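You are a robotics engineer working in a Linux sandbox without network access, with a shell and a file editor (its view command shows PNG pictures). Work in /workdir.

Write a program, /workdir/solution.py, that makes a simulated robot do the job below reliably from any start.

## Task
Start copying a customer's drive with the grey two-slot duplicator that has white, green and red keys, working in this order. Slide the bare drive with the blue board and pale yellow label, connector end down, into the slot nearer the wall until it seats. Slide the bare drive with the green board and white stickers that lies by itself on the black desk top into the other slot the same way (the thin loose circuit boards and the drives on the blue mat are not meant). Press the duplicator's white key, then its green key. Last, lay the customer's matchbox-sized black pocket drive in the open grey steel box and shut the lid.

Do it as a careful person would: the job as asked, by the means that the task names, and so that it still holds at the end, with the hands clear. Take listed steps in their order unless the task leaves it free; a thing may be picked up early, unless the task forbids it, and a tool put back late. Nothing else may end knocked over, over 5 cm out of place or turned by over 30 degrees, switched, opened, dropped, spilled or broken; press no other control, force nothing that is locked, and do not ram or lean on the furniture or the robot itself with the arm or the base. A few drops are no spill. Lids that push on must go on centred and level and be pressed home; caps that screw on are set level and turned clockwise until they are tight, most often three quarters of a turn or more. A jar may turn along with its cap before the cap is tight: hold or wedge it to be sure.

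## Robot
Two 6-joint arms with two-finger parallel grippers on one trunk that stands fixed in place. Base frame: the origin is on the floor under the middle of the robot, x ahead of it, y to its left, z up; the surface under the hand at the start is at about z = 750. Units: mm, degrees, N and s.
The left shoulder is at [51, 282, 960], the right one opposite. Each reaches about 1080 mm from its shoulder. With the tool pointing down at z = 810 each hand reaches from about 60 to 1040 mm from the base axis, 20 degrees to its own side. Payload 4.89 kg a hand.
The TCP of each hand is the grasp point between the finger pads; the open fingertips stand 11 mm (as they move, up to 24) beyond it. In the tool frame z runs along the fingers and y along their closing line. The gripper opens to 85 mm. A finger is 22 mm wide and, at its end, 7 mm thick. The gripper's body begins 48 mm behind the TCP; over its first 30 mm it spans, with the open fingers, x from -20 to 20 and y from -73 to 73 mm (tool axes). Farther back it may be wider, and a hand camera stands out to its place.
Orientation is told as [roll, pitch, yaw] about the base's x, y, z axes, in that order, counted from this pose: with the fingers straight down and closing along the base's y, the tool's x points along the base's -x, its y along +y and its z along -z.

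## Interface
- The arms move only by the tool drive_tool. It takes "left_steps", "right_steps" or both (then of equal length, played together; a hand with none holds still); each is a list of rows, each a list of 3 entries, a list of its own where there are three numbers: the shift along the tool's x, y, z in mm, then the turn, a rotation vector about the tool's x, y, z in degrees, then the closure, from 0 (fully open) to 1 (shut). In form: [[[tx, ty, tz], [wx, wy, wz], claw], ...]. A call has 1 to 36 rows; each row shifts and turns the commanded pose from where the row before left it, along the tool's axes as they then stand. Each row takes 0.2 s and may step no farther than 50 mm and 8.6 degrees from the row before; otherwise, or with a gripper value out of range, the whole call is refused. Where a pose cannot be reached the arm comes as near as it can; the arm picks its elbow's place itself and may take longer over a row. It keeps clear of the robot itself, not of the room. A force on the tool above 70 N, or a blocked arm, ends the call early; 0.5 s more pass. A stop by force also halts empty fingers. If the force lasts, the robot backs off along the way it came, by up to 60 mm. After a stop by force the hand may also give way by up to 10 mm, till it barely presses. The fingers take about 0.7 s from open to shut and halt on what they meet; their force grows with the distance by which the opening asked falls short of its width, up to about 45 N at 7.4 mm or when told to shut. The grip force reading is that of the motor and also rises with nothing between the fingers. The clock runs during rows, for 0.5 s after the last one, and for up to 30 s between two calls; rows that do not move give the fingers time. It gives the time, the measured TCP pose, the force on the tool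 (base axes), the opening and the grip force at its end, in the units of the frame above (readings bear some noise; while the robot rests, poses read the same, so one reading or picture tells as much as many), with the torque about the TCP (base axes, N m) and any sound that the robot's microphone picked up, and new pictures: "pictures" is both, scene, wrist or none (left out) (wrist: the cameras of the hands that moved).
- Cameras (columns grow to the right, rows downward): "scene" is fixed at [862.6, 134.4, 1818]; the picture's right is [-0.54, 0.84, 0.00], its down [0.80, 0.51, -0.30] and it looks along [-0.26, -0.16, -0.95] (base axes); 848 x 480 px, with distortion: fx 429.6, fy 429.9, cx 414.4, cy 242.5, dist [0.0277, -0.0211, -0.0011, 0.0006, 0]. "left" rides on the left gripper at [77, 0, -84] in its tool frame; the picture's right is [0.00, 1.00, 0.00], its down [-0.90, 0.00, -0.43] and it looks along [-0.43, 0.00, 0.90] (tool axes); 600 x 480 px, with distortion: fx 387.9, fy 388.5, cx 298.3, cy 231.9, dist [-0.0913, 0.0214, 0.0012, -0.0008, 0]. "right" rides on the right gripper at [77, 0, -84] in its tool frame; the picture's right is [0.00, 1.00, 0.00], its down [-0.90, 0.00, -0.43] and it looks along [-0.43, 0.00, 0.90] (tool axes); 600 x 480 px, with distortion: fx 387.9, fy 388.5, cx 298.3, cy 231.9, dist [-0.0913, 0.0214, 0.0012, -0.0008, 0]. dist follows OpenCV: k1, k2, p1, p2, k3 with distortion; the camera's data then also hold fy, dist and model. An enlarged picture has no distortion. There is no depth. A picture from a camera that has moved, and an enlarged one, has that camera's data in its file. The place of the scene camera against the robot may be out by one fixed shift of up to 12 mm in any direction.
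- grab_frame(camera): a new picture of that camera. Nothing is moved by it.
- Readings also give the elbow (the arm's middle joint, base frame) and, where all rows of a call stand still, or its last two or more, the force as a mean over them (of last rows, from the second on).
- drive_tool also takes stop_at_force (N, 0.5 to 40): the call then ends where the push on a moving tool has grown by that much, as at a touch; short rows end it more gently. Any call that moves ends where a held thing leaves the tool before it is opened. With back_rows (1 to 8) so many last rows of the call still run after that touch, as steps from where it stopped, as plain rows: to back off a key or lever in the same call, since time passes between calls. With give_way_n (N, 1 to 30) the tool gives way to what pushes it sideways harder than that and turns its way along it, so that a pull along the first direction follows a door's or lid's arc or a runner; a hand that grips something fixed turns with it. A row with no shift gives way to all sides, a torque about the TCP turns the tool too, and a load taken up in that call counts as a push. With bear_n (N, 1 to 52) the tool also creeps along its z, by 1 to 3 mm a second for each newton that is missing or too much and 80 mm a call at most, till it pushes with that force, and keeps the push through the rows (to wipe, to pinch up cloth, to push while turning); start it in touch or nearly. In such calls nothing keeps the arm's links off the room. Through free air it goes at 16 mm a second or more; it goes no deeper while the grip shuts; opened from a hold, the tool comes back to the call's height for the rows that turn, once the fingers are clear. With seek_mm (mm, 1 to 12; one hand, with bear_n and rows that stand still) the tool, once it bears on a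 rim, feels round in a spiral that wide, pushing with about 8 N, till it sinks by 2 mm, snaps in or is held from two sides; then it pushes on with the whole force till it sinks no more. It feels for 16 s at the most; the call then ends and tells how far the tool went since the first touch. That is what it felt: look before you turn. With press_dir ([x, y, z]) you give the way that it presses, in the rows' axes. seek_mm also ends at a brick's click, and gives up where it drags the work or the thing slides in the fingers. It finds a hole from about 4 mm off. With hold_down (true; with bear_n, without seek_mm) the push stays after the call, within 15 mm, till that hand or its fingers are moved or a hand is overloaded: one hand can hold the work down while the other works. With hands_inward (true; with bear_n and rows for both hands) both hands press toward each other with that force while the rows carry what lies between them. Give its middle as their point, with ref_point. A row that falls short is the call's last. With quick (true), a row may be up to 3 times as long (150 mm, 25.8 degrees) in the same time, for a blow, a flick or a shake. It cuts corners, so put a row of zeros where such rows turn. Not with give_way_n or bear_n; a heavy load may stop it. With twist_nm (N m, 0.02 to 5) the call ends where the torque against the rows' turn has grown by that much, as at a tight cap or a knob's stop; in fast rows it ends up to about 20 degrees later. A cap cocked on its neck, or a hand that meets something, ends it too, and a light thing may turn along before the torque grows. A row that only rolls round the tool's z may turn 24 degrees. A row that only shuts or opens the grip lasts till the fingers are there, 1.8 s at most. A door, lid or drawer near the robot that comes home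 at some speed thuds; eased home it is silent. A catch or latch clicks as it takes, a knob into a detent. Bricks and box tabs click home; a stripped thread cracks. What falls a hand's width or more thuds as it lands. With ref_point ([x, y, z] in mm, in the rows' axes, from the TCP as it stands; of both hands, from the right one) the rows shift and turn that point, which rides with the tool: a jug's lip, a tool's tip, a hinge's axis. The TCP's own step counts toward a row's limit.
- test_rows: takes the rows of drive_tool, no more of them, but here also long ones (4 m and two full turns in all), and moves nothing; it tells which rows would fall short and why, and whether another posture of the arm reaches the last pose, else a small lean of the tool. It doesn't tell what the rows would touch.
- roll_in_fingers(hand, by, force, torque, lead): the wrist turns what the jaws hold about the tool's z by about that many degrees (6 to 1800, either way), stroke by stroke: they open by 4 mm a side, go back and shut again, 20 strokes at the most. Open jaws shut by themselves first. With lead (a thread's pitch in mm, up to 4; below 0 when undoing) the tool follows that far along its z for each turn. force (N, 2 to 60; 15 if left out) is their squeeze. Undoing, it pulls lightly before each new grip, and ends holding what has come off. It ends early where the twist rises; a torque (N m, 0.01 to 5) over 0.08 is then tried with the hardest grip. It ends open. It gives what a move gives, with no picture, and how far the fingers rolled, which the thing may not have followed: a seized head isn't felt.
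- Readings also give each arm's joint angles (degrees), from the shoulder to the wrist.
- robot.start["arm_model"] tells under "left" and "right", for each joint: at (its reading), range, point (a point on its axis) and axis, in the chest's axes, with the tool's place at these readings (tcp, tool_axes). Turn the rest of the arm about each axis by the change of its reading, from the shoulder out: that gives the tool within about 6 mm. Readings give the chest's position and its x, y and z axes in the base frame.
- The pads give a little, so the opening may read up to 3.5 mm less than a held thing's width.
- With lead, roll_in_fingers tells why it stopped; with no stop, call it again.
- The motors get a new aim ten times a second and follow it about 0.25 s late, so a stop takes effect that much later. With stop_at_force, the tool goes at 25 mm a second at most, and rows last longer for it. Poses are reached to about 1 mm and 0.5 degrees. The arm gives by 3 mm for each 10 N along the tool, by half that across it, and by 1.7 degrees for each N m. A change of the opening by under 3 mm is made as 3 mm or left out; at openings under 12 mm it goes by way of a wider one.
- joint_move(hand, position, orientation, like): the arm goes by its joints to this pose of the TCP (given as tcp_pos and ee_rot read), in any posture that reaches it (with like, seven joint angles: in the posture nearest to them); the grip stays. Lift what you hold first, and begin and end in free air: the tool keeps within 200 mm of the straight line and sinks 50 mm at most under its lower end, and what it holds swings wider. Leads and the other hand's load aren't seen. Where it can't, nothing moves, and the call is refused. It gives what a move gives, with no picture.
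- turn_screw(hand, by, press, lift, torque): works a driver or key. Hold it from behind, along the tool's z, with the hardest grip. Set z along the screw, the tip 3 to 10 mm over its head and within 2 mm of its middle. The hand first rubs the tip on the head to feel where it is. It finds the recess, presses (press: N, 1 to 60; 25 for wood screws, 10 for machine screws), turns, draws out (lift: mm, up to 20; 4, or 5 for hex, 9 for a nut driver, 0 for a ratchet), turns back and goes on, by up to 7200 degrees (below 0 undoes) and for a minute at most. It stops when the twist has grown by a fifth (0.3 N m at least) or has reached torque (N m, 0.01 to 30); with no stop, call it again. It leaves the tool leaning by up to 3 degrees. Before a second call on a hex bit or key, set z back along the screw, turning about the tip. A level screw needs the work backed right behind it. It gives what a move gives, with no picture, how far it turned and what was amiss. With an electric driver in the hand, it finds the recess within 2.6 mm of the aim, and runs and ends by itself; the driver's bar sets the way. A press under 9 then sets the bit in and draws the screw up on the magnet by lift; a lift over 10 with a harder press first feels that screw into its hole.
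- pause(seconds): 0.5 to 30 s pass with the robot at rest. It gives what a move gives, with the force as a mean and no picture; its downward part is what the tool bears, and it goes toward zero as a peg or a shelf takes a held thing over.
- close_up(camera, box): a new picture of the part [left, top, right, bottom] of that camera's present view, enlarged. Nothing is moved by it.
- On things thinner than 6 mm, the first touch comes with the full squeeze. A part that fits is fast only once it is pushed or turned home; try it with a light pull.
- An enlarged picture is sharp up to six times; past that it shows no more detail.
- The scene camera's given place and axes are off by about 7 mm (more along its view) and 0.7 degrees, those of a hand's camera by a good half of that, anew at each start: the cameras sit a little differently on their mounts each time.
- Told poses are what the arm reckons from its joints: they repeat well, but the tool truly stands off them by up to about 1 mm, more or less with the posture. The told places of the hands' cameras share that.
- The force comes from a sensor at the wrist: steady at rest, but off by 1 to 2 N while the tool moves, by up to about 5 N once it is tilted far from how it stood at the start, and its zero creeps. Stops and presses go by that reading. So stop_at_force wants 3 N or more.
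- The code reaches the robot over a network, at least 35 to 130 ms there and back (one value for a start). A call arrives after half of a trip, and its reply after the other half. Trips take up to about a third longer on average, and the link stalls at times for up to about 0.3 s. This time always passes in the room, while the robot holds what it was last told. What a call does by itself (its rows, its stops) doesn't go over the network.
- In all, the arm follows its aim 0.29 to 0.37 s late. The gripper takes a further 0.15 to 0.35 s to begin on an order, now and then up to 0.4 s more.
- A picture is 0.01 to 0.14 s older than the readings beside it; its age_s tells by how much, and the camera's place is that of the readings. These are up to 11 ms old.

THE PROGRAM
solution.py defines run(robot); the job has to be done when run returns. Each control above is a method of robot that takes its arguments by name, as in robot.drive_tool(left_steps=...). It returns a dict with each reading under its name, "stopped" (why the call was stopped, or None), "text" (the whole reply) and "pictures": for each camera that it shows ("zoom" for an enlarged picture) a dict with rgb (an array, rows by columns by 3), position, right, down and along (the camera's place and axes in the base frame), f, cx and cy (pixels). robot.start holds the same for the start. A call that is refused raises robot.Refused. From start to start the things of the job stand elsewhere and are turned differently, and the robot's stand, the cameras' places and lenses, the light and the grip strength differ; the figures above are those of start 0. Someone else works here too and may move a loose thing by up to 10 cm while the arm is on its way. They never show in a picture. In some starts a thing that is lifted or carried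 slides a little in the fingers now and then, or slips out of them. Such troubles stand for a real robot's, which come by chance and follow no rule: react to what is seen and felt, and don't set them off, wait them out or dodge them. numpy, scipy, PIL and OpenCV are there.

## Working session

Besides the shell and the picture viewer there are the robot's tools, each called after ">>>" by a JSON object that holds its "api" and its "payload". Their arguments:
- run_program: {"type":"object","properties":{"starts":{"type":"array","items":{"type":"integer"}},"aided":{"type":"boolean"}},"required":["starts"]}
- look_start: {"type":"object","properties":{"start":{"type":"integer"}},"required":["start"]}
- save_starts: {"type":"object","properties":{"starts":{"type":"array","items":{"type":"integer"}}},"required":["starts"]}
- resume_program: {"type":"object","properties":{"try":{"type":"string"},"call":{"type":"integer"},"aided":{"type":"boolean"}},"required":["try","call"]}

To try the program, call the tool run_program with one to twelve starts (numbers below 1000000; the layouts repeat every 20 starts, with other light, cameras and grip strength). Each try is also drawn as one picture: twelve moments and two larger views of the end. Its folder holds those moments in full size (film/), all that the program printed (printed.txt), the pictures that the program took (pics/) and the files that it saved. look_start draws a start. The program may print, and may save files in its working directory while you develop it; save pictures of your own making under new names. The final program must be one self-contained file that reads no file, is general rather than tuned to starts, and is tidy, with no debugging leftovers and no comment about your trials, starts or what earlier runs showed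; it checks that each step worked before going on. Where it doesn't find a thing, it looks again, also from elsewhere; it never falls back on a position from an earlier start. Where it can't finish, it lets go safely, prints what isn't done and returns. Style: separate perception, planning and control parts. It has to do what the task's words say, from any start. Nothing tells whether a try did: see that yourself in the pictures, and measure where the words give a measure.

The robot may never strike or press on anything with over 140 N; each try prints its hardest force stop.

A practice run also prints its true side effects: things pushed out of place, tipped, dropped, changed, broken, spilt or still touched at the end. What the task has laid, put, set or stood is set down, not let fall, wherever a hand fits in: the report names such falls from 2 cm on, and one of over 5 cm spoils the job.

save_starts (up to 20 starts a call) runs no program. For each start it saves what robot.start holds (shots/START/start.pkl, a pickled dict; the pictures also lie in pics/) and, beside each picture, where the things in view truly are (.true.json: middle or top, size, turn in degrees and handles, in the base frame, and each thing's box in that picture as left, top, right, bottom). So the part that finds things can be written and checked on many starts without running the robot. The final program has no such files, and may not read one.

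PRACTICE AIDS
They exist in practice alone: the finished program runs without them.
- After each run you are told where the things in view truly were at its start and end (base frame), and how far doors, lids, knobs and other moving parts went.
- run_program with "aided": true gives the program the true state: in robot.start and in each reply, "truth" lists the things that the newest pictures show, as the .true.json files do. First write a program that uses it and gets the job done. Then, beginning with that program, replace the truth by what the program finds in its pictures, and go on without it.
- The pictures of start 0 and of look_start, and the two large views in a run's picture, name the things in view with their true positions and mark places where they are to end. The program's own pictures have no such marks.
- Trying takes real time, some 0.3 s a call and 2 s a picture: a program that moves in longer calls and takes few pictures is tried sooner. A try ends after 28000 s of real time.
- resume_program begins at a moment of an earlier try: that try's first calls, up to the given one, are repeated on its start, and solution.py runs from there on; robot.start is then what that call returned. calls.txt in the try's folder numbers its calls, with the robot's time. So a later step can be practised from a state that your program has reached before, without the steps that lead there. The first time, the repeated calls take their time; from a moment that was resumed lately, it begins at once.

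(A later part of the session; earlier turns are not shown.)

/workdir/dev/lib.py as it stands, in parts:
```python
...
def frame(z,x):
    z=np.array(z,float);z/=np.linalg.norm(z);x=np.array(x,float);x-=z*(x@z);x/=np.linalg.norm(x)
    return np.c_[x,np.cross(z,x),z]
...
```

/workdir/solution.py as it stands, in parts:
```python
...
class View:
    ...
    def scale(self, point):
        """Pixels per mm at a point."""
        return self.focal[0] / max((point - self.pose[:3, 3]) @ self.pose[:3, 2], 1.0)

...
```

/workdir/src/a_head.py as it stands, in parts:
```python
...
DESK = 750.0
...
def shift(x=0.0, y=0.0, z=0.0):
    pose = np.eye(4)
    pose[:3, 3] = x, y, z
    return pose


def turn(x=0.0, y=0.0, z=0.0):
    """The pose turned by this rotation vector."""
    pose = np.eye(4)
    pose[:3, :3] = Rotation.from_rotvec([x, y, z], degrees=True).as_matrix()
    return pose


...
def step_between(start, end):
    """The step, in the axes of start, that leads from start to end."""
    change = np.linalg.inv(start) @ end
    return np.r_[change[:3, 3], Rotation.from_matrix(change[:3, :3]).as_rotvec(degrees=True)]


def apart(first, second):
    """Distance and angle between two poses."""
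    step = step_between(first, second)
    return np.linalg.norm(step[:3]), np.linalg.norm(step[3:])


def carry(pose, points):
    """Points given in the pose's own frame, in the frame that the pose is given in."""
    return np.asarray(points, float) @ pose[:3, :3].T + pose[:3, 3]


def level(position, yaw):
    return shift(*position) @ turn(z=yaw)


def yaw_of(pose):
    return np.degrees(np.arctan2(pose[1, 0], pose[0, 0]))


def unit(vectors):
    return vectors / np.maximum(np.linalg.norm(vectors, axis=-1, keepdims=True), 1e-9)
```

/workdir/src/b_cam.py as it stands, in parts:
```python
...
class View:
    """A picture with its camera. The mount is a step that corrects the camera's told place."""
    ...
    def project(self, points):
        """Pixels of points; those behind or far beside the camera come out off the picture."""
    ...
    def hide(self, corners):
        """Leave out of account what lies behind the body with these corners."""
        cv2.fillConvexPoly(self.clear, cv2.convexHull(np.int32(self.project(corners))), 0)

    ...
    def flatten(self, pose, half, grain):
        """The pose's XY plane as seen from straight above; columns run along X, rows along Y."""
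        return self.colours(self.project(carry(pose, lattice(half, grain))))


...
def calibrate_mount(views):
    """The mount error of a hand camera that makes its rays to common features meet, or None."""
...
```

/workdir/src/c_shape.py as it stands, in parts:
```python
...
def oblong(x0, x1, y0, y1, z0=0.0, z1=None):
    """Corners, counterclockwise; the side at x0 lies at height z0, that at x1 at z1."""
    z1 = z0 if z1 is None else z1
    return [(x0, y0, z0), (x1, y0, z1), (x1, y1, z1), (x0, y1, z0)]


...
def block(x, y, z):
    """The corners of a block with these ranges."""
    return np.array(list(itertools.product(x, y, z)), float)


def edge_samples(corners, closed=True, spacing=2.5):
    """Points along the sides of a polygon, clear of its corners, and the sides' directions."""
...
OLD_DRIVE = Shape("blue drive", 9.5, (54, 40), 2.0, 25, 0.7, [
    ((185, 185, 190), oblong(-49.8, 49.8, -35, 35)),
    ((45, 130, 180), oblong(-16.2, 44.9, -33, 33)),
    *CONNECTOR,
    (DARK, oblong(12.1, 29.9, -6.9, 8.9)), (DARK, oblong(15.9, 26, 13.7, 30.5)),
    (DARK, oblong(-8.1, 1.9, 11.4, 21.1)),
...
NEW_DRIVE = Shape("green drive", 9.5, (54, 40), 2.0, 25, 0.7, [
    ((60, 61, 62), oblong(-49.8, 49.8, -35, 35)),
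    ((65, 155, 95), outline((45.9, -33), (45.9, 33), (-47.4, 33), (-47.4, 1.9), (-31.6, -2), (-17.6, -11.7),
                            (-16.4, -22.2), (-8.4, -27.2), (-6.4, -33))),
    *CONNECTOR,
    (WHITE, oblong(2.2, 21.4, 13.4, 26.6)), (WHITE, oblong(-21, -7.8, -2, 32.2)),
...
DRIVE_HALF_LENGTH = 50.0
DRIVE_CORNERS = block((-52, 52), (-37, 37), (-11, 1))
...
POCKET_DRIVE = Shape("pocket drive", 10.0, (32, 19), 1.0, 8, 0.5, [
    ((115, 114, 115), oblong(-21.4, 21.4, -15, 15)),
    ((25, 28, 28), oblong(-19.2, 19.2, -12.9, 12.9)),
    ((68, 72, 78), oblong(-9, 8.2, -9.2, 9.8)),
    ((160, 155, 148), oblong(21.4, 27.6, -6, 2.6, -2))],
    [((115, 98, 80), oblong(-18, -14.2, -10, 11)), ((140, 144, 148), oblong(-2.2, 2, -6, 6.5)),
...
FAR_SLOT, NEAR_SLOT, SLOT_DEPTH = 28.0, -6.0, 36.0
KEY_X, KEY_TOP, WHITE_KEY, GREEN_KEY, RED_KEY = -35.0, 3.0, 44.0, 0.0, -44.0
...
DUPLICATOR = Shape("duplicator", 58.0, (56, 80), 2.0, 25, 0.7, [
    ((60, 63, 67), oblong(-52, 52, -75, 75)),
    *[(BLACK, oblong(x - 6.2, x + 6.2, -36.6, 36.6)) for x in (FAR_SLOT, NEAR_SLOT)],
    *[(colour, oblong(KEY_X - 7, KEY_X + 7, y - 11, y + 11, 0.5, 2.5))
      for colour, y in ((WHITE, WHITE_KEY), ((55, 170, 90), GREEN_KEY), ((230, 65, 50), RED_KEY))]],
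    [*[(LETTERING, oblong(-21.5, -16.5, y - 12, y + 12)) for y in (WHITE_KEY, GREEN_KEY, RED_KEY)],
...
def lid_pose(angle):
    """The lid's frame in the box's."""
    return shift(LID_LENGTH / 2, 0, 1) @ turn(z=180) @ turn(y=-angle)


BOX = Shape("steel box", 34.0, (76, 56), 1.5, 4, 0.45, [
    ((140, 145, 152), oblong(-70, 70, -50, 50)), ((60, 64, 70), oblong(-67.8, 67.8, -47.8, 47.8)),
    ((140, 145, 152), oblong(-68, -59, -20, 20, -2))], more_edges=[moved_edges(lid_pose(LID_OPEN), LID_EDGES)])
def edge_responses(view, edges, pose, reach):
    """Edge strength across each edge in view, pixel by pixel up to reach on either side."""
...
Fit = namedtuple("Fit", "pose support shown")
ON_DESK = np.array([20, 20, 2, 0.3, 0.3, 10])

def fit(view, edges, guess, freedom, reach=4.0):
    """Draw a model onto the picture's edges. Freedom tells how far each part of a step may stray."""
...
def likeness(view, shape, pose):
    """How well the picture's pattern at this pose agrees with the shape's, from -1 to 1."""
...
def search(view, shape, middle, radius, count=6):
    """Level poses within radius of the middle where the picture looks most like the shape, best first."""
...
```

```bash
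cd /workdir; cat > src/d_see.py <<'E'


def lies_on_bare_desk(view, shape, pose):
    """Whether the ground round the shape is colourless, as the desk is and the blue mat is not."""
    ring, _ = edge_samples(oblong(*(np.outer(shape.half + 12, [-1, 1]).ravel()), -shape.height))
    colours = view.colours(view.project(carry(pose, ring))[None])[0]
    return np.median(np.hypot(colours[:, 1], colours[:, 2])) < 20


def confirm(view, shape, guess, freedom=ON_DESK, reach=4.0):
    """The shape's pose close to the guess, with a score; the pose is None if the shape is not there."""
    result = fit(view, shape.edges, guess, freedom, reach)
    alike = likeness(view, shape, result.pose)
    sure = alike > shape.least_likeness and result.support > 0.45 and result.shown > 0.25
    return (result.pose if sure else None), alike * result.support * result.shown


def locate(view, shape, middle, radius, freedom=ON_DESK):
    """The pose of the shape where it lies on the desk within radius of the middle, or None."""
    found = [confirm(view, shape, guess, freedom) for guess in search(view, shape, middle, radius)]
    found = [(score, pose) for pose, score in found if pose is not None and lies_on_bare_desk(view, shape, pose)]
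    if not found:
        return None
    pose = max(found, key=lambda entry: entry[0])[1]
    return level([*pose[:2, 3], DESK + shape.height], yaw_of(pose))


def locate_drive_near(view, shape, guesses):
    """The pose of a drive that is held or stands in a slot, starting from the most fitting guess, or None."""
    guess = max(guesses, key=lambda pose: likeness(view, shape, pose))
    return confirm(view, shape, guess, [6, 4, 5, 1.5, 6, 1.5])[0]


def lid_angle(view, box):
    """How far the lid stands open, or None if it cannot be made out."""
    def strength(angle):
        shown, _, _, responses = edge_responses(view, LID_EDGES, box @ lid_pose(angle), 2)
        return np.sum(shown * np.minimum(responses.max(axis=1), 8))

    angle = max(np.arange(0, 125, 0.5), key=strength)
    result = fit(view, LID_EDGES, box @ lid_pose(angle), [2, 2, 2, 0.5, 1, 0.5], reach=2.0)
    return angle if result.support > 0.5 and result.shown > 0.5 else None


def display_letters(view, duplicator):
    """How many letters and digits glow on the duplicator's display."""
    panel = duplicator @ shift(-52, 0, -20) @ turn(y=-90) @ turn(z=90)
    lab = view.flatten(panel, (50, 10), 0.25)
    glow = lab[..., 0] - lab[..., 1]
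    lit = np.uint8(glow > max(45, 0.75 * np.percentile(glow, 98)))
    _, _, stats, _ = cv2.connectedComponentsWithStats(lit, connectivity=4)
    return int(np.sum(stats[1:, cv2.CC_STAT_HEIGHT] > 14))
E
cat > src/e_plan.py <<'E'


# ======================================================================================
# Planning
# ======================================================================================

FULL_GAP, FINGER_HALF_WIDTH = 85.3, 11.0
CAMERA_PLACE, CAMERA_AXIS = np.array([77.0, 0.0, -84.0]), np.array([-0.43, 0.0, 0.903])
TRAVEL_HEIGHT = 1000.0
POINTING_DOWN = turn(y=180)
DRIVE_WIDTH, DRIVE_OPEN_GAP, DRIVE_TILT, DRIVE_GRIP_X = 70.0, 81.0, 35.0, -10.0
POCKET_WIDTH, POCKET_OPEN_GAP = 30.0, 50.0
LID_GAP, LID_OVERLAP = 30.0, 11.0


def tool_axes(yaw=0.0, tilt=0.0, roll=0.0):
    """Fingers that lean by tilt from straight down toward yaw. At roll 0 the camera trails, at 180 it leads."""
    return turn(z=yaw) @ turn(y=-tilt) @ POINTING_DOWN @ turn(z=roll)


def fingertip(gap):
    """How far the fingertips stand beyond the TCP; they move on an arc as they close."""
    return np.sqrt(57.15 ** 2 - (gap / 2 - 4.9) ** 2) - 32.0


def finger_bodies(gap):
    """Corners of the two fingers and their links, in the tool's frame."""
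    for side in (-1, 1):
        yield block((-13, 13), side * (gap / 2 + np.array([0, 11])), (-30, fingertip(gap) + 2))
        yield block((-21, 21), side * (gap / 2 + np.array([0, 35])), (-50, fingertip(gap) - 33))


def corner_on(point, tilt, gap, roll=0.0):
    """The tool pose that sets the lowest edge of the leaning fingertips on the origin of the level pose point."""
    return point @ tool_axes(0, tilt) @ shift(-FINGER_HALF_WIDTH * np.sign(tilt), 0, -fingertip(gap)) @ turn(z=roll)


def viewpoint(target, axes, distance):
    """The tool pose from which the camera looks at the target over this distance."""
    return shift(*target) @ axes @ shift(*-(CAMERA_PLACE + distance * CAMERA_AXIS))


def overlook(target, axes):
    """The tool pose at travel height from which the camera looks at the target."""
    below = viewpoint(target, axes, 0)[2, 3]
    return viewpoint(target, axes, (below - TRAVEL_HEIGHT) / (axes[2, :3] @ CAMERA_AXIS))


def raised(pose, height):
    return shift(z=height) @ pose


def at_height(pose, height):
    return raised(pose, height - pose[2, 3])


def line(start, end, stride, angle, long_way=False):
    """Poses along the straight line to the end. The tool's axis swings over directly; it rolls either way round."""
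    change = np.linalg.inv(start) @ end
    normal = np.cross([0, 0, 1], change[:3, 2])
    swing = unit(normal) * np.degrees(np.arctan2(np.linalg.norm(normal), change[2, 2]))
    roll = yaw_of(turn(*-swing) @ change)
    roll -= long_way * np.copysign(360, roll)
    count = max(np.linalg.norm(change[:3, 3]) / stride, np.linalg.norm([*swing, roll]) / angle, 1)
    return [start @ shift(*part * change[:3, 3]) @ turn(*part * swing) @ turn(z=part * roll)
            for part in np.linspace(0, 1, int(np.ceil(count)) + 1)[1:]]


def course(start, goals, stride, angle, long_way=False):
    """The start and the poses that lead through the goals; only the first leg may roll the long way round."""
    poses = [start]
    for leg, goal in enumerate(goals):
        poses += line(poses[-1], goal, stride, angle, long_way and leg == 0)
    return poses


def drive_grasp(drive, tilt, gap):
    """Fingertips on the desk on both sides of the drive, leaning toward its connector, the camera on top."""
    return corner_on(drive @ shift(DRIVE_GRIP_X, 0, -OLD_DRIVE.height), tilt, gap, roll=180)


def pocket_grasp(pocket, roll, gap):
    return corner_on(pocket @ shift(z=-POCKET_DRIVE.height), 0, gap, roll)


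def drive_in_slot(duplicator, slot, height):
    """The pose of a drive in line with a slot, board to the front, its connector at this height over the top."""
    return duplicator @ shift(slot - OLD_DRIVE.height / 2, 0, height + DRIVE_HALF_LENGTH) @ turn(y=90) @ turn(x=180)


def slipped_poses(drive):
    """Poses to which a held drive may have slid or pivoted between the finger pads."""
    pivot = shift(DRIVE_GRIP_X, 0, -OLD_DRIVE.height / 2)
    return [drive @ pivot @ turn(y=angle) @ np.linalg.inv(pivot) @ shift(along, 0, across)
            for angle in range(-24, 25, 6) for along in range(-16, 17, 4) for across in (-4, 0, 4)]


def key_touch(duplicator, key):
    return corner_on(duplicator @ shift(KEY_X, key, KEY_TOP), 48, 0)


def lid_cage(box, angle, lean, roll):
    """The tool pose with the lid's tab loosely between the fingers while the lid stands at this angle.

    The rear finger pushes the lid over; from there on the lid rests on the front finger. The hand
    leans toward the box's front as the lid comes down, by lean in the end.
    """
    tilt = np.interp(angle, [0, 30, 80, LID_OPEN], [lean, lean, 8, -10])
    aside = np.interp(angle, [60, 100], [LID_GAP / 2 - 1, 0])
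    tab = (lid_pose(angle) @ shift(TAB_REACH))[:3, 3]
    return box @ shift(*tab) @ tool_axes(0, tilt) @ shift(-aside, 0, LID_OVERLAP - fingertip(LID_GAP)) @ turn(z=roll)


def lid_stroke(box, angle, lean, roll):
    """Tool poses from above the open lid, along its arc until it is shut, and out from under the tab."""
    arc = [lid_cage(box, part, lean, roll) for part in np.linspace(angle, 0, 12)]
    free = shift(*-8 * box[:3, 0]) @ arc[-1]
    return [arc[0] @ shift(z=-60), *arc, free, free @ shift(z=-50)]
E
cat > src/f_hand.py <<'E'


# ======================================================================================
# Control
# ======================================================================================

class Setback(Exception):
    """Something did not go as planned; the step can be tried anew."""


class Hand:
    """One arm with its gripper and camera."""
    ROWS_PER_CALL = 36

    def __init__(self, robot, side):
        self.robot, self.side = robot, side
        self.outward = 1 if side == "left" else -1
        self.reading = robot.start
        self.closure = 1 - min(self.gap, FULL_GAP) / FULL_GAP
        self.mount = np.zeros(6)
        self.load_width = None
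        self.heard = ""

    @property
    def pose(self):
        pose = shift(*self.reading[f"{self.side}_tcp_pos"])
        pose[:3, :3] = Rotation.from_euler("xyz", self.reading[f"{self.side}_ee_rot"], degrees=True).as_matrix()
        return pose @ POINTING_DOWN

    @property
    def gap(self):
        return self.reading[f"{self.side}_finger_gap"]

    @property
    def force(self):
        return np.array(self.reading.get(f"{self.side}_mean force", self.reading[f"{self.side}_ft_force"]))

    def rows(self, poses):
        steps = [step_between(start, end) for start, end in zip(poses, poses[1:])]
        return [[step[:3].tolist(), step[3:].tolist(), float(self.closure)] for step in steps]

    def play(self, poses, **options):
        """Run through the poses. Tells whether a force stopped the hand; raises if its load is lost."""
        rows, self.heard = self.rows(poses), ""
        for first in range(0, len(rows), self.ROWS_PER_CALL):
            steps = {f"{self.side}_steps": rows[first:first + self.ROWS_PER_CALL]}
            self.reading = self.robot.drive_tool(**steps, **options)
            self.heard += " ".join(text for text in self.reading["text"].splitlines() if text.startswith("heard"))
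            stopped = self.reading["stopped"] or ""
            if self.load_width and ("left the tool" in stopped or abs(self.gap - self.load_width) > 5):
                self.load_width = None
                raise Setback("the load slipped out of the fingers")
            if stopped:
                return True
        return False

    def move(self, *goals, stride=40.0, long_way=False):
        """Go through free air; more slowly with a load."""
        stride, angle = (min(stride, 25.0), 6.0) if self.load_width else (stride, 8.0)
        if self.play(course(self.pose, goals, stride, angle, long_way)):
            raise Setback(f"the {self.side} arm was stopped: {self.reading['stopped']}")
        if apart(self.pose, goals[-1])[0] > 15:
            raise Setback(f"the {self.side} arm fell short of its goal")

    def feel(self, *goals, force, stride=5.0):
        """Go until the push on the tool has grown by force, and tell whether it did."""
        return self.play(course(self.pose, goals, stride, 2.0), stop_at_force=force)

    def reaches(self, goals, long_way=False):
        poses = course(self.pose, goals, 400.0, 60.0, long_way)
        try:
            return "every row is in reach" in self.robot.test_rows(**{f"{self.side}_steps": self.rows(poses)})
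        except self.robot.Refused:
            return False

    def set_out(self, plans):
        """Go to the first pose of the first plan whose poses are all in reach, and return that plan's index."""
        for index, goals in enumerate(plans):
            for long_way in (False, True):
                if self.reaches(goals, long_way):
                    self.move(goals[0], long_way=long_way)
                    return index
        raise Setback(f"the {self.side} arm does not reach its goal")

    def rise(self, height=TRAVEL_HEIGHT):
        """Go straight up; toward the robot as well if the arm is too stretched for that."""
        if self.pose[2, 3] < height - 5:
            above = at_height(self.pose, height)
            self.move(above if self.reaches([above]) else shift(x=-100) @ above)

    def park(self):
        self.rise()
        self.set_out([[shift(420, 420 * self.outward, 1120) @ tool_axes()]])

    def open_to(self, gap):
        self.load_width, self.closure = None, 1 - gap / FULL_GAP
        self.play([self.pose] * 4)

    def grip(self, width):
        self.closure = 1.0
        self.play([self.pose] * 6)
        if abs(self.gap - width) > 4:
            raise Setback(f"the fingers closed to {self.gap:.0f} mm, not to {width:.0f}")
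        self.load_width = self.gap

    def look(self):
        self.play([self.pose] * 2, pictures="wrist")
        view = View(self.reading["pictures"][self.side], self.mount)
        for body in finger_bodies(self.gap):
            view.hide(carry(self.pose, body))
        return view

    def calibrate(self):
        """Look at the desk from several sides to learn how the camera really sits on the hand."""
        views = []
        for focus in ((700, 50 * self.outward, DESK), (620, 0, DESK)):
            for yaw, tilt, roll in ((0, 20, 0), (-10, -15, 0), (-55, 5, 0), (-25, 20, 180), (-25, 45, 180)):
                axes = tool_axes(yaw * self.outward, tilt, roll)
                if any(self.reaches([overlook(focus, axes)], long_way) for long_way in (False, True)):
                    self.set_out([[overlook(focus, axes)]])
                    views.append(self.look())
            mount = calibrate_mount(views)
            if mount is not None:
                self.mount = mount
                return
        raise Setback(f"the {self.side} camera could not be calibrated")
E
```

```text
(no output)
```

```bash
cd /workdir; cat >> src/f_hand.py <<'E'

    def survey(self, place):
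        """A view of a place on the desk from travel height, from well this side of the desk's far edge."""
        self.rise()
        tilt = np.interp(place[0], [350, 600, 800, 1050], [-15, 0, 0, 18])
        self.set_out([[overlook((*place, DESK), tool_axes(0, tilt + more))] for more in (0, 12, -12, 24)])
        return self.look()

    def touch_down(self, goal, early=5.0):
        """Sink until the tool touches about at the goal, and tell how much higher that was."""
        if self.feel(raised(goal, early + 3), force=6):
            raise Setback("something is in the way of the hand")
        if not self.feel(raised(goal, -10), force=4, stride=1.0):
            raise Setback("the hand did not touch where it should")
        return self.pose[2, 3] - goal[2, 3]

    def pick(self, grasp_at, open_gap, width):
        """Feel for the desk beside a thing, and grip it just above. grasp_at gives the tool's pose for a gap."""
        above = self.touch_down(grasp_at(open_gap))
        if above > 4:
            raise Setback("the fingers did not get down beside the thing")
        self.move(raised(grasp_at(width), above + 3))
        self.move(raised(grasp_at(width), above + 0.7))
        self.taken_at = self.pose
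        self.grip(width)

    def let_go(self):
        """Open just wide enough and draw back along the fingers."""
        self.open_to(min(self.gap + 14, FULL_GAP))
        self.move(self.pose @ shift(z=-45), stride=10.0)

    def put_back(self):
        """Set the load down where it was taken."""
        self.rise()
        self.set_out([[at_height(self.taken_at, TRAVEL_HEIGHT), self.taken_at]])
        self.move(raised(self.taken_at, 50))
        self.feel(raised(self.taken_at, -5), force=4, stride=2.0)
        self.let_go()
E
python - <<'E'
s=open('/workdir/src/f_hand.py').read()
s=s.replace('''        self.load_width = None
        self.heard = ""
''','''        self.load_width = self.taken_at = None
        self.heard = ""
''')
open('/workdir/src/f_hand.py','w').write(s)
E
cat > src/g_job.py <<'E'


class Job:
    """The steps of the task. Each one looks afresh, checks its result, and may be called again after a setback."""
    SCENE_TILES = ((950, 0), (700, 0), (420, -40))
    SWEEP = ((800, -60), (800, 140), (1000, 50), (600, -120), (600, 120), (400, -120), (400, 100))

    def __init__(self, robot):
        self.robot = robot
        self.left, self.right = Hand(robot, "left"), Hand(robot, "right")
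        self.last_seen = {}
        self.in_slot = {}
        self.display_before = {}

    # Finding things

    def overview(self, shapes):
        """Note where the scene camera sees these things."""
        whole = View(self.robot.start["pictures"]["scene"])
        missing = list(shapes)
        for tile in self.SCENE_TILES:
            if missing:
                middle = np.array([*tile, DESK])
                pixel, radius = whole.project(middle), 250 * whole.scale(middle)
                box = np.clip([pixel - radius, pixel + radius], 0, whole.rgb.shape[1::-1]).astype(int)
                view = View(self.robot.close_up(camera="scene", box=box.ravel().tolist())["pictures"]["zoom"])
                for shape in list(missing):
                    pose = locate(view, shape, tile, 270, FROM_AFAR)
                    if pose is not None:
                        self.last_seen[shape] = pose
                        missing.remove(shape)

    def leads(self, hand, shape):
        """Places to look for a thing, the likeliest first."""
        if shape in self.last_seen:
            yield self.last_seen.pop(shape)[:2, 3]
        hand.park()
        self.overview([shape])
        if shape in self.last_seen:
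            yield self.last_seen.pop(shape)[:2, 3]
        yield from self.SWEEP

    def find(self, hand, shape):
        for place in self.leads(hand, shape):
            pose = locate(hand.survey(place), shape, place, 190)
            if pose is not None:
                self.last_seen[shape] = pose
                return pose
        raise Setback(f"the {shape.name} was not found")

    def find_again(self, view, shape, freedom=ON_DESK):
        """The exact pose of a thing that should still be where it was last seen."""
        pose, _ = confirm(view, shape, self.last_seen[shape], freedom, reach=5.0)
        if pose is None:
            raise Setback(f"the {shape.name} is no longer where it was")
        self.last_seen[shape] = level(pose[:3, 3], yaw_of(pose))
        return self.last_seen[shape]

    def close_in(self, hand, shape, tool_at, heights):
        """Come down over a thing in stages and look at each, in case it has been moved meanwhile."""
        for height in heights:
            hand.move(raised(tool_at(self.on_desk(shape)), height))
            self.find_again(hand.look(), shape)
        return self.on_desk(shape)

    def on_desk(self, shape):
        return at_height(self.last_seen[shape], DESK + shape.height)

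    def see_duplicator(self, view):
        """The duplicator's pose, from a view in which the drives in its slots hide parts of it."""
        for slot in self.in_slot.values():
            above = block((-52, 15), (-37, 37), (-11, 1))
            view.hide(carry(drive_in_slot(self.last_seen[DUPLICATOR], slot, -SLOT_DEPTH), above))
        return self.find_again(view, DUPLICATOR, [20, 20, 4, 0.3, 0.3, 10])

    def inspect_duplicator(self):
        """Look at the duplicator's top and front from close by; gives its pose and the view."""
        hand = self.left
        for searched in (False, True):
            if searched or DUPLICATOR not in self.last_seen:
                self.find(hand, DUPLICATOR)
            duplicator = self.last_seen[DUPLICATOR]
            post = viewpoint(carry(duplicator, (-15, 0, 5)), tool_axes(yaw_of(duplicator), 28), 220)
            hand.rise(post[2, 3])
            hand.set_out([[at_height(post, max(post[2, 3], hand.pose[2, 3])), post]])
            hand.move(post)
            hand.look()
            try:
                return self.see_duplicator(hand.view()), hand.view()
            except Setback:
                if searched:
                    raise

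    # The steps

    def prepare(self):
        self.right.park()
        self.left.park()
        self.overview([DUPLICATOR, OLD_DRIVE, NEW_DRIVE, POCKET_DRIVE, BOX])
        self.left.calibrate()

    def load_drive(self, shape, slot):
        if shape not in self.in_slot:
            self.inspect_duplicator()
            self.slide_in(shape, slot, self.take_drive(shape))
        if self.drive_standoff(shape) > 2:
            self.press_home(shape)
            if self.drive_standoff(shape) > 2:
                raise Setback(f"the {shape.name} is not seated")

    def take_drive(self, shape):
        """Pick a drive up, and give its pose in the tool's frame."""
        hand, drive = self.left, self.find(self.left, shape)
        tilts = (DRIVE_TILT, DRIVE_TILT + 7, DRIVE_TILT - 10)
        grasps = [drive_grasp(drive, tilt, DRIVE_OPEN_GAP) for tilt in tilts]
        tilt = tilts[hand.set_out([[at_height(grasp, TRAVEL_HEIGHT), grasp] for grasp in grasps])]
        hand.open_to(DRIVE_OPEN_GAP)
        drive = self.close_in(hand, shape, lambda pose: drive_grasp(pose, tilt, DRIVE_OPEN_GAP), (110, 35))
        hand.pick(lambda gap: drive_grasp(drive, tilt, gap), DRIVE_OPEN_GAP, DRIVE_WIDTH)
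        held = np.linalg.inv(hand.pose) @ drive
        hand.move(raised(hand.pose, 20), stride=8.0)
        hand.move(raised(hand.pose, 60))
        return held

    def see_held(self, view, shape, held):
        """The held drive's pose in the tool's frame. The drive is then left out of the view."""
        drive = locate_drive_near(view, shape, slipped_poses(self.left.pose @ held))
        if drive is None:
            raise Setback(f"the {shape.name} does not sit in the fingers as it should")
        view.hide(carry(drive, DRIVE_CORNERS))
        return np.linalg.inv(self.left.pose) @ drive

    def slide_in(self, shape, slot, held):
        """Stand the held drive upright, line it up with the slot by sight, and push it home."""
        hand = self.left

        def tool(place, height, aside=0.0):
            return drive_in_slot(self.last_seen[DUPLICATOR] @ shift(y=aside), place, height) @ np.linalg.inv(held)

        def sight():
            nonlocal held
            view = hand.look()
            held = self.see_held(view, shape, held)
            self.see_duplicator(view)

        hand.set_out([[tool(-140, 35), tool(slot, 20), tool(slot, -SLOT_DEPTH)]])
        sight()
        hand.move(tool(NEAR_SLOT, 22))
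        sight()
        for ahead, aside in ((0, 0), (0, 0), (1.5, 0), (-1.5, 0), (0, 1.5), (0, -1.5), (3, 0), (-3, 0)):
            hand.move(tool(slot, 10), stride=10.0)
            sight()
            for height in (6, 4):
                hand.move(tool(slot + ahead, height, aside))
            if not hand.feel(tool(slot + ahead, -10, aside), force=4, stride=1.0):
                break
            hand.move(raised(hand.pose, 8), stride=4.0)
        else:
            raise Setback(f"the {shape.name} does not enter its slot")
        self.in_slot[shape] = slot
        if not hand.feel(raised(hand.pose, 15 - SLOT_DEPTH), force=10, stride=2.0):
            hand.feel(raised(hand.pose, -25), force=12, stride=1.0)
        hand.let_go()

    def drive_standoff(self, shape):
        """How far a drive stands above its seat."""
        duplicator, view = self.inspect_duplicator()
        slot = self.in_slot[shape]
        view.hide(carry(duplicator, block((-52, slot - 6), (-75, 75), (-58, 1))))
        guesses = [drive_in_slot(duplicator, slot, height) for height in np.arange(-SLOT_DEPTH, 0, 3.0)]
        drive = locate_drive_near(view, shape, guesses)
        if drive is None:
            del self.in_slot[shape]
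            raise Setback(f"the {shape.name} is not in its slot")
        return drive[2, 3] - guesses[0][2, 3]

    def press_home(self, shape):
        hand = self.left
        top = self.last_seen[DUPLICATOR] @ shift(self.in_slot[shape], 0, 2 * DRIVE_HALF_LENGTH - SLOT_DEPTH)
        push = corner_on(top, 50, 0)
        hand.open_to(0)
        hand.move(at_height(hand.pose, push[2, 3] + 50), raised(push, 50))
        hand.feel(raised(push, -15), force=20, stride=2.0)
        hand.move(raised(push, 50))

    def press_key(self, key):
        """Press a key once, and see that the display answers."""
        hand = self.left
        duplicator, view = self.inspect_duplicator()
        before = self.display_before.setdefault(key, display_letters(view, duplicator))
        if display_letters(view, duplicator) != before:
            return
        hand.open_to(0)
        hand.move(raised(key_touch(duplicator, key), 25))
        touch = key_touch(at_height(self.see_duplicator(hand.look()), DESK + DUPLICATOR.height), key)
        hand.move(raised(touch, 8), stride=10.0)
        hand.feel(raised(touch, -10), force=6, stride=1.0)
        hand.move(raised(touch, 25), stride=10.0)
        duplicator, view = self.inspect_duplicator()
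        if display_letters(view, duplicator) == before:
            raise Setback("the duplicator did not answer its key")

    def change_hands(self):
        self.left.park()
        self.right.calibrate()

    def stow_pocket_drive(self):
        hand = self.right
        if not hand.load_width:
            self.find(hand, BOX)
            self.take_pocket_drive()
        else:
            self.find(hand, BOX)
        hand.rise()
        rolls = (0, 30, -30, 60, -60)

        def tool_at(box, roll):
            return pocket_grasp(box @ shift(z=2 + POCKET_DRIVE.height - BOX.height), roll, POCKET_WIDTH)

        drops = [tool_at(self.on_desk(BOX), roll) for roll in rolls]
        roll = rolls[hand.set_out([[at_height(drop, TRAVEL_HEIGHT), drop] for drop in drops])]
        box = self.close_in(hand, BOX, lambda pose: tool_at(pose, roll), (220, 130, 65))
        hand.touch_down(tool_at(box, roll), early=12.0)
        hand.let_go()
        hand.move(raised(tool_at(box, roll), 150))
        view = hand.look()
        self.find_again(view, BOX)
        print(locate(view, POCKET_DRIVE, box[:2, 3], 50) is not None)

    def take_pocket_drive(self):
        hand, pocket = self.right, self.find(self.right, POCKET_DRIVE)
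        rolls = (0, 180) if abs(yaw_of(pocket)) < 90 else (180, 0)
        grasps = [pocket_grasp(pocket, roll, POCKET_OPEN_GAP) for roll in rolls]
        roll = rolls[hand.set_out([[raised(grasp, 160), grasp] for grasp in grasps])]
        hand.open_to(POCKET_OPEN_GAP)
        pocket = self.close_in(hand, POCKET_DRIVE, lambda pose: pocket_grasp(pose, roll, POCKET_OPEN_GAP), (110, 40))
        hand.pick(lambda gap: pocket_grasp(pocket, roll, gap), POCKET_OPEN_GAP, POCKET_WIDTH)
        hand.move(raised(hand.pose, 20), stride=8.0)

    def see_lid(self):
        """The box's pose and the lid's angle, seen from above and one side."""
        hand, box = self.right, self.last_seen[BOX]
        hand.rise()
        target = carry(box, (40, 0, 50))
        hand.set_out([[overlook(target, tool_axes(yaw_of(box) + side, 5))] for side in (50, -50, 90, -90, 0)])
        view = hand.look()
        return view

    def shut_lid(self):
        hand = self.right
        view = self.see_lid()
        box = self.find_again(view, BOX)
        box = self.on_desk(BOX)
        angle = lid_angle(view, box)
        if angle is None:
            raise Setback("the lid cannot be made out")
        ways = list(itertools.product((35, 28), (90, -90)))
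        strokes = [lid_stroke(box, angle, *way) for way in ways]
        way = ways[hand.set_out([[at_height(stroke[0], TRAVEL_HEIGHT), *stroke] for stroke in strokes])]
        hand.open_to(LID_GAP)
        box = self.close_in(hand, BOX, lambda pose: lid_cage(pose, angle, *way), (30,))
        _, *arc, free, clear = lid_stroke(box, angle, *way)
        hand.move(arc[0] @ shift(z=-25))
        if hand.feel(arc[0], force=4, stride=2.0) or hand.feel(*arc[1:], force=10):
            hand.move(hand.pose @ shift(z=-50), stride=10.0)
            raise Setback("the fingers met something at the lid")
        hand.move(free, stride=2.0)
        hand.move(clear, stride=10.0)
        print(lid_angle(self.see_lid(), box))

    def recover(self):
        """After a setback: put back a drive that is still held, and get the hands up."""
        if self.left.load_width:
            self.left.put_back()
        for hand in (self.left, self.right):
            hand.rise()


def run(robot):
    job = Job(robot)
    steps = [("look over the desk", job.prepare),
             ("seat the blue drive in the far slot", lambda: job.load_drive(OLD_DRIVE, FAR_SLOT)),
             ("seat the green drive in the near slot", lambda: job.load_drive(NEW_DRIVE, NEAR_SLOT)),
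             ("press the white key", lambda: job.press_key(WHITE_KEY)),
             ("press the green key", lambda: job.press_key(GREEN_KEY)),
             ("look over the box", job.change_hands),
             ("lay the pocket drive in the box", job.stow_pocket_drive),
             ("shut the lid", job.shut_lid)]
    for name, step in steps:
        for _ in range(3):
            try:
                step()
                break
            except Setback as setback:
                print(f"Setback while trying to {name}: {setback}")
                job.recover()
        else:
            print("not done", name)
            return
    job.right.park()
E
python - <<'E'
s=open('/workdir/src/f_hand.py').read()
s=s.replace('''        self.play([self.pose] * 2, pictures="wrist")
        view = View''','''        self.play([self.pose] * 2, pictures="wrist")
        return self.view()

    def view(self):
        """The picture just taken, with the fingers left out."""
        view = View''')
open('/workdir/src/f_hand.py','w').write(s)
s=open('/workdir/src/c_shape.py').read()
s=s.replace('ON_DESK = np.array([20, 20, 2, 0.3, 0.3, 10])','ON_DESK, FROM_AFAR = (20, 20, 2, 0.3, 0.3, 10), (20, 20, 10, 0.5, 0.5, 10)')
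open('/workdir/src/c_shape.py','w').write(s)
E
cat > src/z_dev.py <<'E'


# ---- development logging (not part of the final program)
import pickle, traceback, sys, os
np.set_printoptions(precision=1, suppress=True, linewidth=220)
_LOG = open("log.txt", "w")
_S = dict(n=0, truth={}, pics=[])
def _w(*a): print(*a, file=_LOG, flush=True)
class _Robot:
    def __init__(s, r): s.r = r; s.start = r.start; s.Refused = r.Refused; s.note(r.start)
    def note(s, r):
        for t in r.get("truth") or []: _S["truth"][t["name"] + ("" if "centre" in t else "_top")] = t
    def __getattr__(s, name):
        def call(**kw):
            _S["n"] += 1
            r = getattr(s.r, name)(**kw); s.note(r)
            if name == "drive_tool":
                k = "left" if "left_steps" in kw else "right"
                ex = [x for x in r["text"].split("\n") if not x.startswith(("left_", "right_", "chest", "t:", "stopped", "truth"))]
                fr = sys._getframe(); names = []
                while fr:
                    if fr.f_code.co_name not in ("call", "play", "run", "_run", "<lambda>", "wrap", "<module>"): names.append(fr.f_code.co_name)
                    fr = fr.f_back
                _w(f"#{_S['n']} t{r['t']:.0f} {k[0]} {'<'.join(names[:3])} n{len(kw[k+'_steps'])}", np.array(r[k + "_tcp_pos"]), np.array(r[k + "_ee_rot"]), "F", np.array(r.get(k + "_mean force", r[k + "_ft_force"])),
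                   "gap", r[k + "_finger_gap"], "j6", r[k + "_joint angles"][-1], ("STOP " + r["stopped"][-60:]) if r["stopped"] else "", *[x[:90] for x in ex])
            elif name == "test_rows" and "every row is in reach" not in r: _w(f"#{_S['n']} test", r["text"][:150])
            return r
        return call
def _truth(shape):
    T = _S["truth"]
    try:
        if shape in (OLD_DRIVE, NEW_DRIVE):
            t = T["old customer drive" if shape is OLD_DRIVE else "new blank drive"]
            return level([*t["centre"][:2], 759.5], t["yaw"] - 90) if t["tilt"] < 3 and t["centre"][2] < 757 else (t["centre"], t["yaw"], t["tilt"])
        if shape is POCKET_DRIVE:
            t = T["small pocket drive"]; return level([*t["centre"][:2], t["centre"][2] + 5], t["yaw"] + 90) @ shift(-4)
        if shape is DUPLICATOR:
            t = T["duplicator's target bay_top"]; return level([*t["top"][:2], 808], t["yaw"] + 90) @ shift(6)
        if shape is BOX:
            t = T["steel drive box_top"]; return level([*t["top"][:2], 784], t["yaw"] + 90) @ shift(-7)
    except KeyError: return None
_confirm = confirm
def confirm(view, shape, guess, freedom=ON_DESK, reach=4.0):
    pose, score = _confirm(view, shape, guess, freedom, reach)
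    if pose is not None or sys._getframe(1).f_code.co_name != "<listcomp>" and sys._getframe(1).f_code.co_name != "locate":
        f = fit(view, shape.edges, guess, freedom, reach); T = _truth(shape)
        _w("    ", shape.name, "OK" if pose is not None else "NO", f"like {likeness(view, shape, f.pose):.2f} sup {f.support:.2f} shown {f.shown:.2f}", "moved", step_between(guess, f.pose),
           *(("err", step_between(T, f.pose)) if isinstance(T, np.ndarray) else ("mid", carry(f.pose, (0, 0, -4.75)), "down", f.pose[:3, 0] * 57.3, "true", T)))
        _S["pics"].append((_S["n"], shape.name, guess, f.pose, np.packbits(view.clear), view.pose))
    return pose, score
def _logged(name):
    f = globals()[name]
    def wrap(*a, **k):
        r = f(*a, **k); _w("    ", name, "->", r); return r
    globals()[name] = wrap
for _n in ("calibrate_mount", "lid_angle", "display_letters"): _logged(_n)
_print = print
def print(*a, **k):
    _print(*a, **k)
    if "file" not in k: _w("PRINT", *a)
_run = run
def run(robot):
    try: _run(_Robot(robot))
    except Exception: _w(traceback.format_exc()); _print(traceback.format_exc()[-600:])
    pickle.dump(_S["pics"], open("fits.pkl", "wb"))
E
cat > build.sh <<'E'
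#!/bin/sh
cd /workdir
cat src/[a-g]_*.py > solution.py
[ "$1" = final ] || cat src/z_dev.py >> solution.py
python -c "exec(open('solution.py').read())" && rm -f log.txt && wc -l solution.py
E
chmod +x build.sh; ./build.sh
```

```text
1117 solution.py
```

>>> {"api": "run_program", "payload": {"starts": [20], "aided": true}}

```text
start 20: the program ran to its end; ended at 265 s after 144 calls; force stops 0; side effects: none; picture: runs/011_start20/film.png
truly, at the start (base frame, mm): old customer drive middle [850.0, 50.0, 755.0], turned 90.0 degrees; duplicator's source bay top [1048.0, 50.0, 772.0], turned -90.0 degrees; new blank drive middle [690.0, 90.0, 755.0], turned 90.0 degrees; duplicator's target bay top [1014.0, 50.0, 772.0], turned -90.0 degrees; duplicator power key middle [985.0, 94.0, 809.0], slid to -0.0 (shut 0.0, open 2.0); duplicator clone key middle [985.0, 50.0, 809.0], slid to -0.0 (shut 0.0, open 2.0); small pocket drive middle [854.0, -140.0, 755.0], turned -90.0 degrees; steel drive box top [420.0, -107.0, 753.0], turned 176.0 degrees; steel box lid middle [414.0, -195.0, 854.0], turned to 110.0 degrees (shut 0.0, open 110.0); black rubber bumper middle [620.0, 180.0, 753.0], turned -60.0 degrees; black rubber bumper middle [632.0, 158.0, 753.0], turned 10.0 degrees; free grey cable end middle [677.0, 245.0, 753.0], turned 172.0 degrees; black adapter plug middle [545.0, 244.0, 754.0], turned -160.0 degrees; marker pen middle [525.0, 90.0, 759.0], turned -84.0 degrees; second grey cable end middle [712.0, 245.0, 753.0], turned -170.0 degrees; kitchen scale middle [625.0, -355.0, 759.0], turned -97.0 degrees
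truly, at the end (base frame, mm): old customer drive middle [850.0, 49.0, 755.0], turned 90.0 degrees; duplicator's source bay top [1048.0, 50.0, 772.0], turned -90.0 degrees; new blank drive middle [690.0, 90.0, 755.0], turned 90.0 degrees; duplicator's target bay top [1014.0, 50.0, 772.0], turned -90.0 degrees; duplicator power key middle [985.0, 94.0, 809.0], slid to -0.0 (shut 0.0, open 2.0); duplicator clone key middle [985.0, 50.0, 809.0], slid to -0.0 (shut 0.0, open 2.0); small pocket drive middle [854.0, -140.0, 755.0], turned -90.0 degrees; steel drive box top [420.0, -107.0, 753.0], turned 176.0 degrees; steel box lid middle [414.0, -195.0, 854.0], turned to 110.0 degrees (shut 0.0, open 110.0); duplicator erase key middle [985.0, 6.0, 809.0], slid to -0.0 (shut 0.0, open 2.0); job card middle [745.0, -50.0, 750.0], turned -6.0 degrees; amber tape roll middle [825.0, 190.0, 759.0], turned -90.0 degrees; spray bottle trigger middle [1004.0, 264.0, 975.0], turned to -0.0 degrees (shut 0.0, open 20.0); drive duplicator middle [1020.0, 50.0, 779.0], turned -90.0 degrees; stray screw middle [960.0, -55.0, 752.0], turned -15.0 degrees; loose blue drive board middle [935.0, 182.0, 751.0], turned -114.0 degrees
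truly, parts that move: duplicator power key slides from 0 (shut) to 2 (open) mm: -0 at the start, -0 to -0 on the way, -0 at the end; duplicator clone key slides from 0 (shut) to 2 (open) mm: -0 at the start, -0 to -0 on the way, -0 at the end; steel box lid turns from 0 (shut) to 110 (open) degrees: 110 at the start, 110 to 110 on the way, 110 at the end; kitchen scale tare button slides from 0 (shut) to 2 (open) mm: -0 at the start, -0 to -0 on the way, -0 at the end; mouse main button slides from 0 (shut) to 1 (open) mm: -0 at the start, -0 to -0 on the way, -0 at the end; mouse menu button slides from 0 (shut) to 1 (open) mm: -0 at the start, -0 to -0 on the way, -0 at the end; keyboard right arrow key slides from 0 (shut) to 3 (open) mm: -0 at the start, -0 to -0 on the way, -0 at the end; mouse wheel turns from 0 (shut) to 360 (open) degrees: 0 at the start, 0 to 0 on the way, 0 at the end
Setback while trying to seat the blue drive in the far slot: the duplicator is no longer where it was
Setback while trying to seat the blue drive in the far slot: the duplicator is no longer where it was
Setback while trying to seat the blue drive in the far slot: the duplicator is no longer where it was
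not done seat the blue drive in the far slot
```

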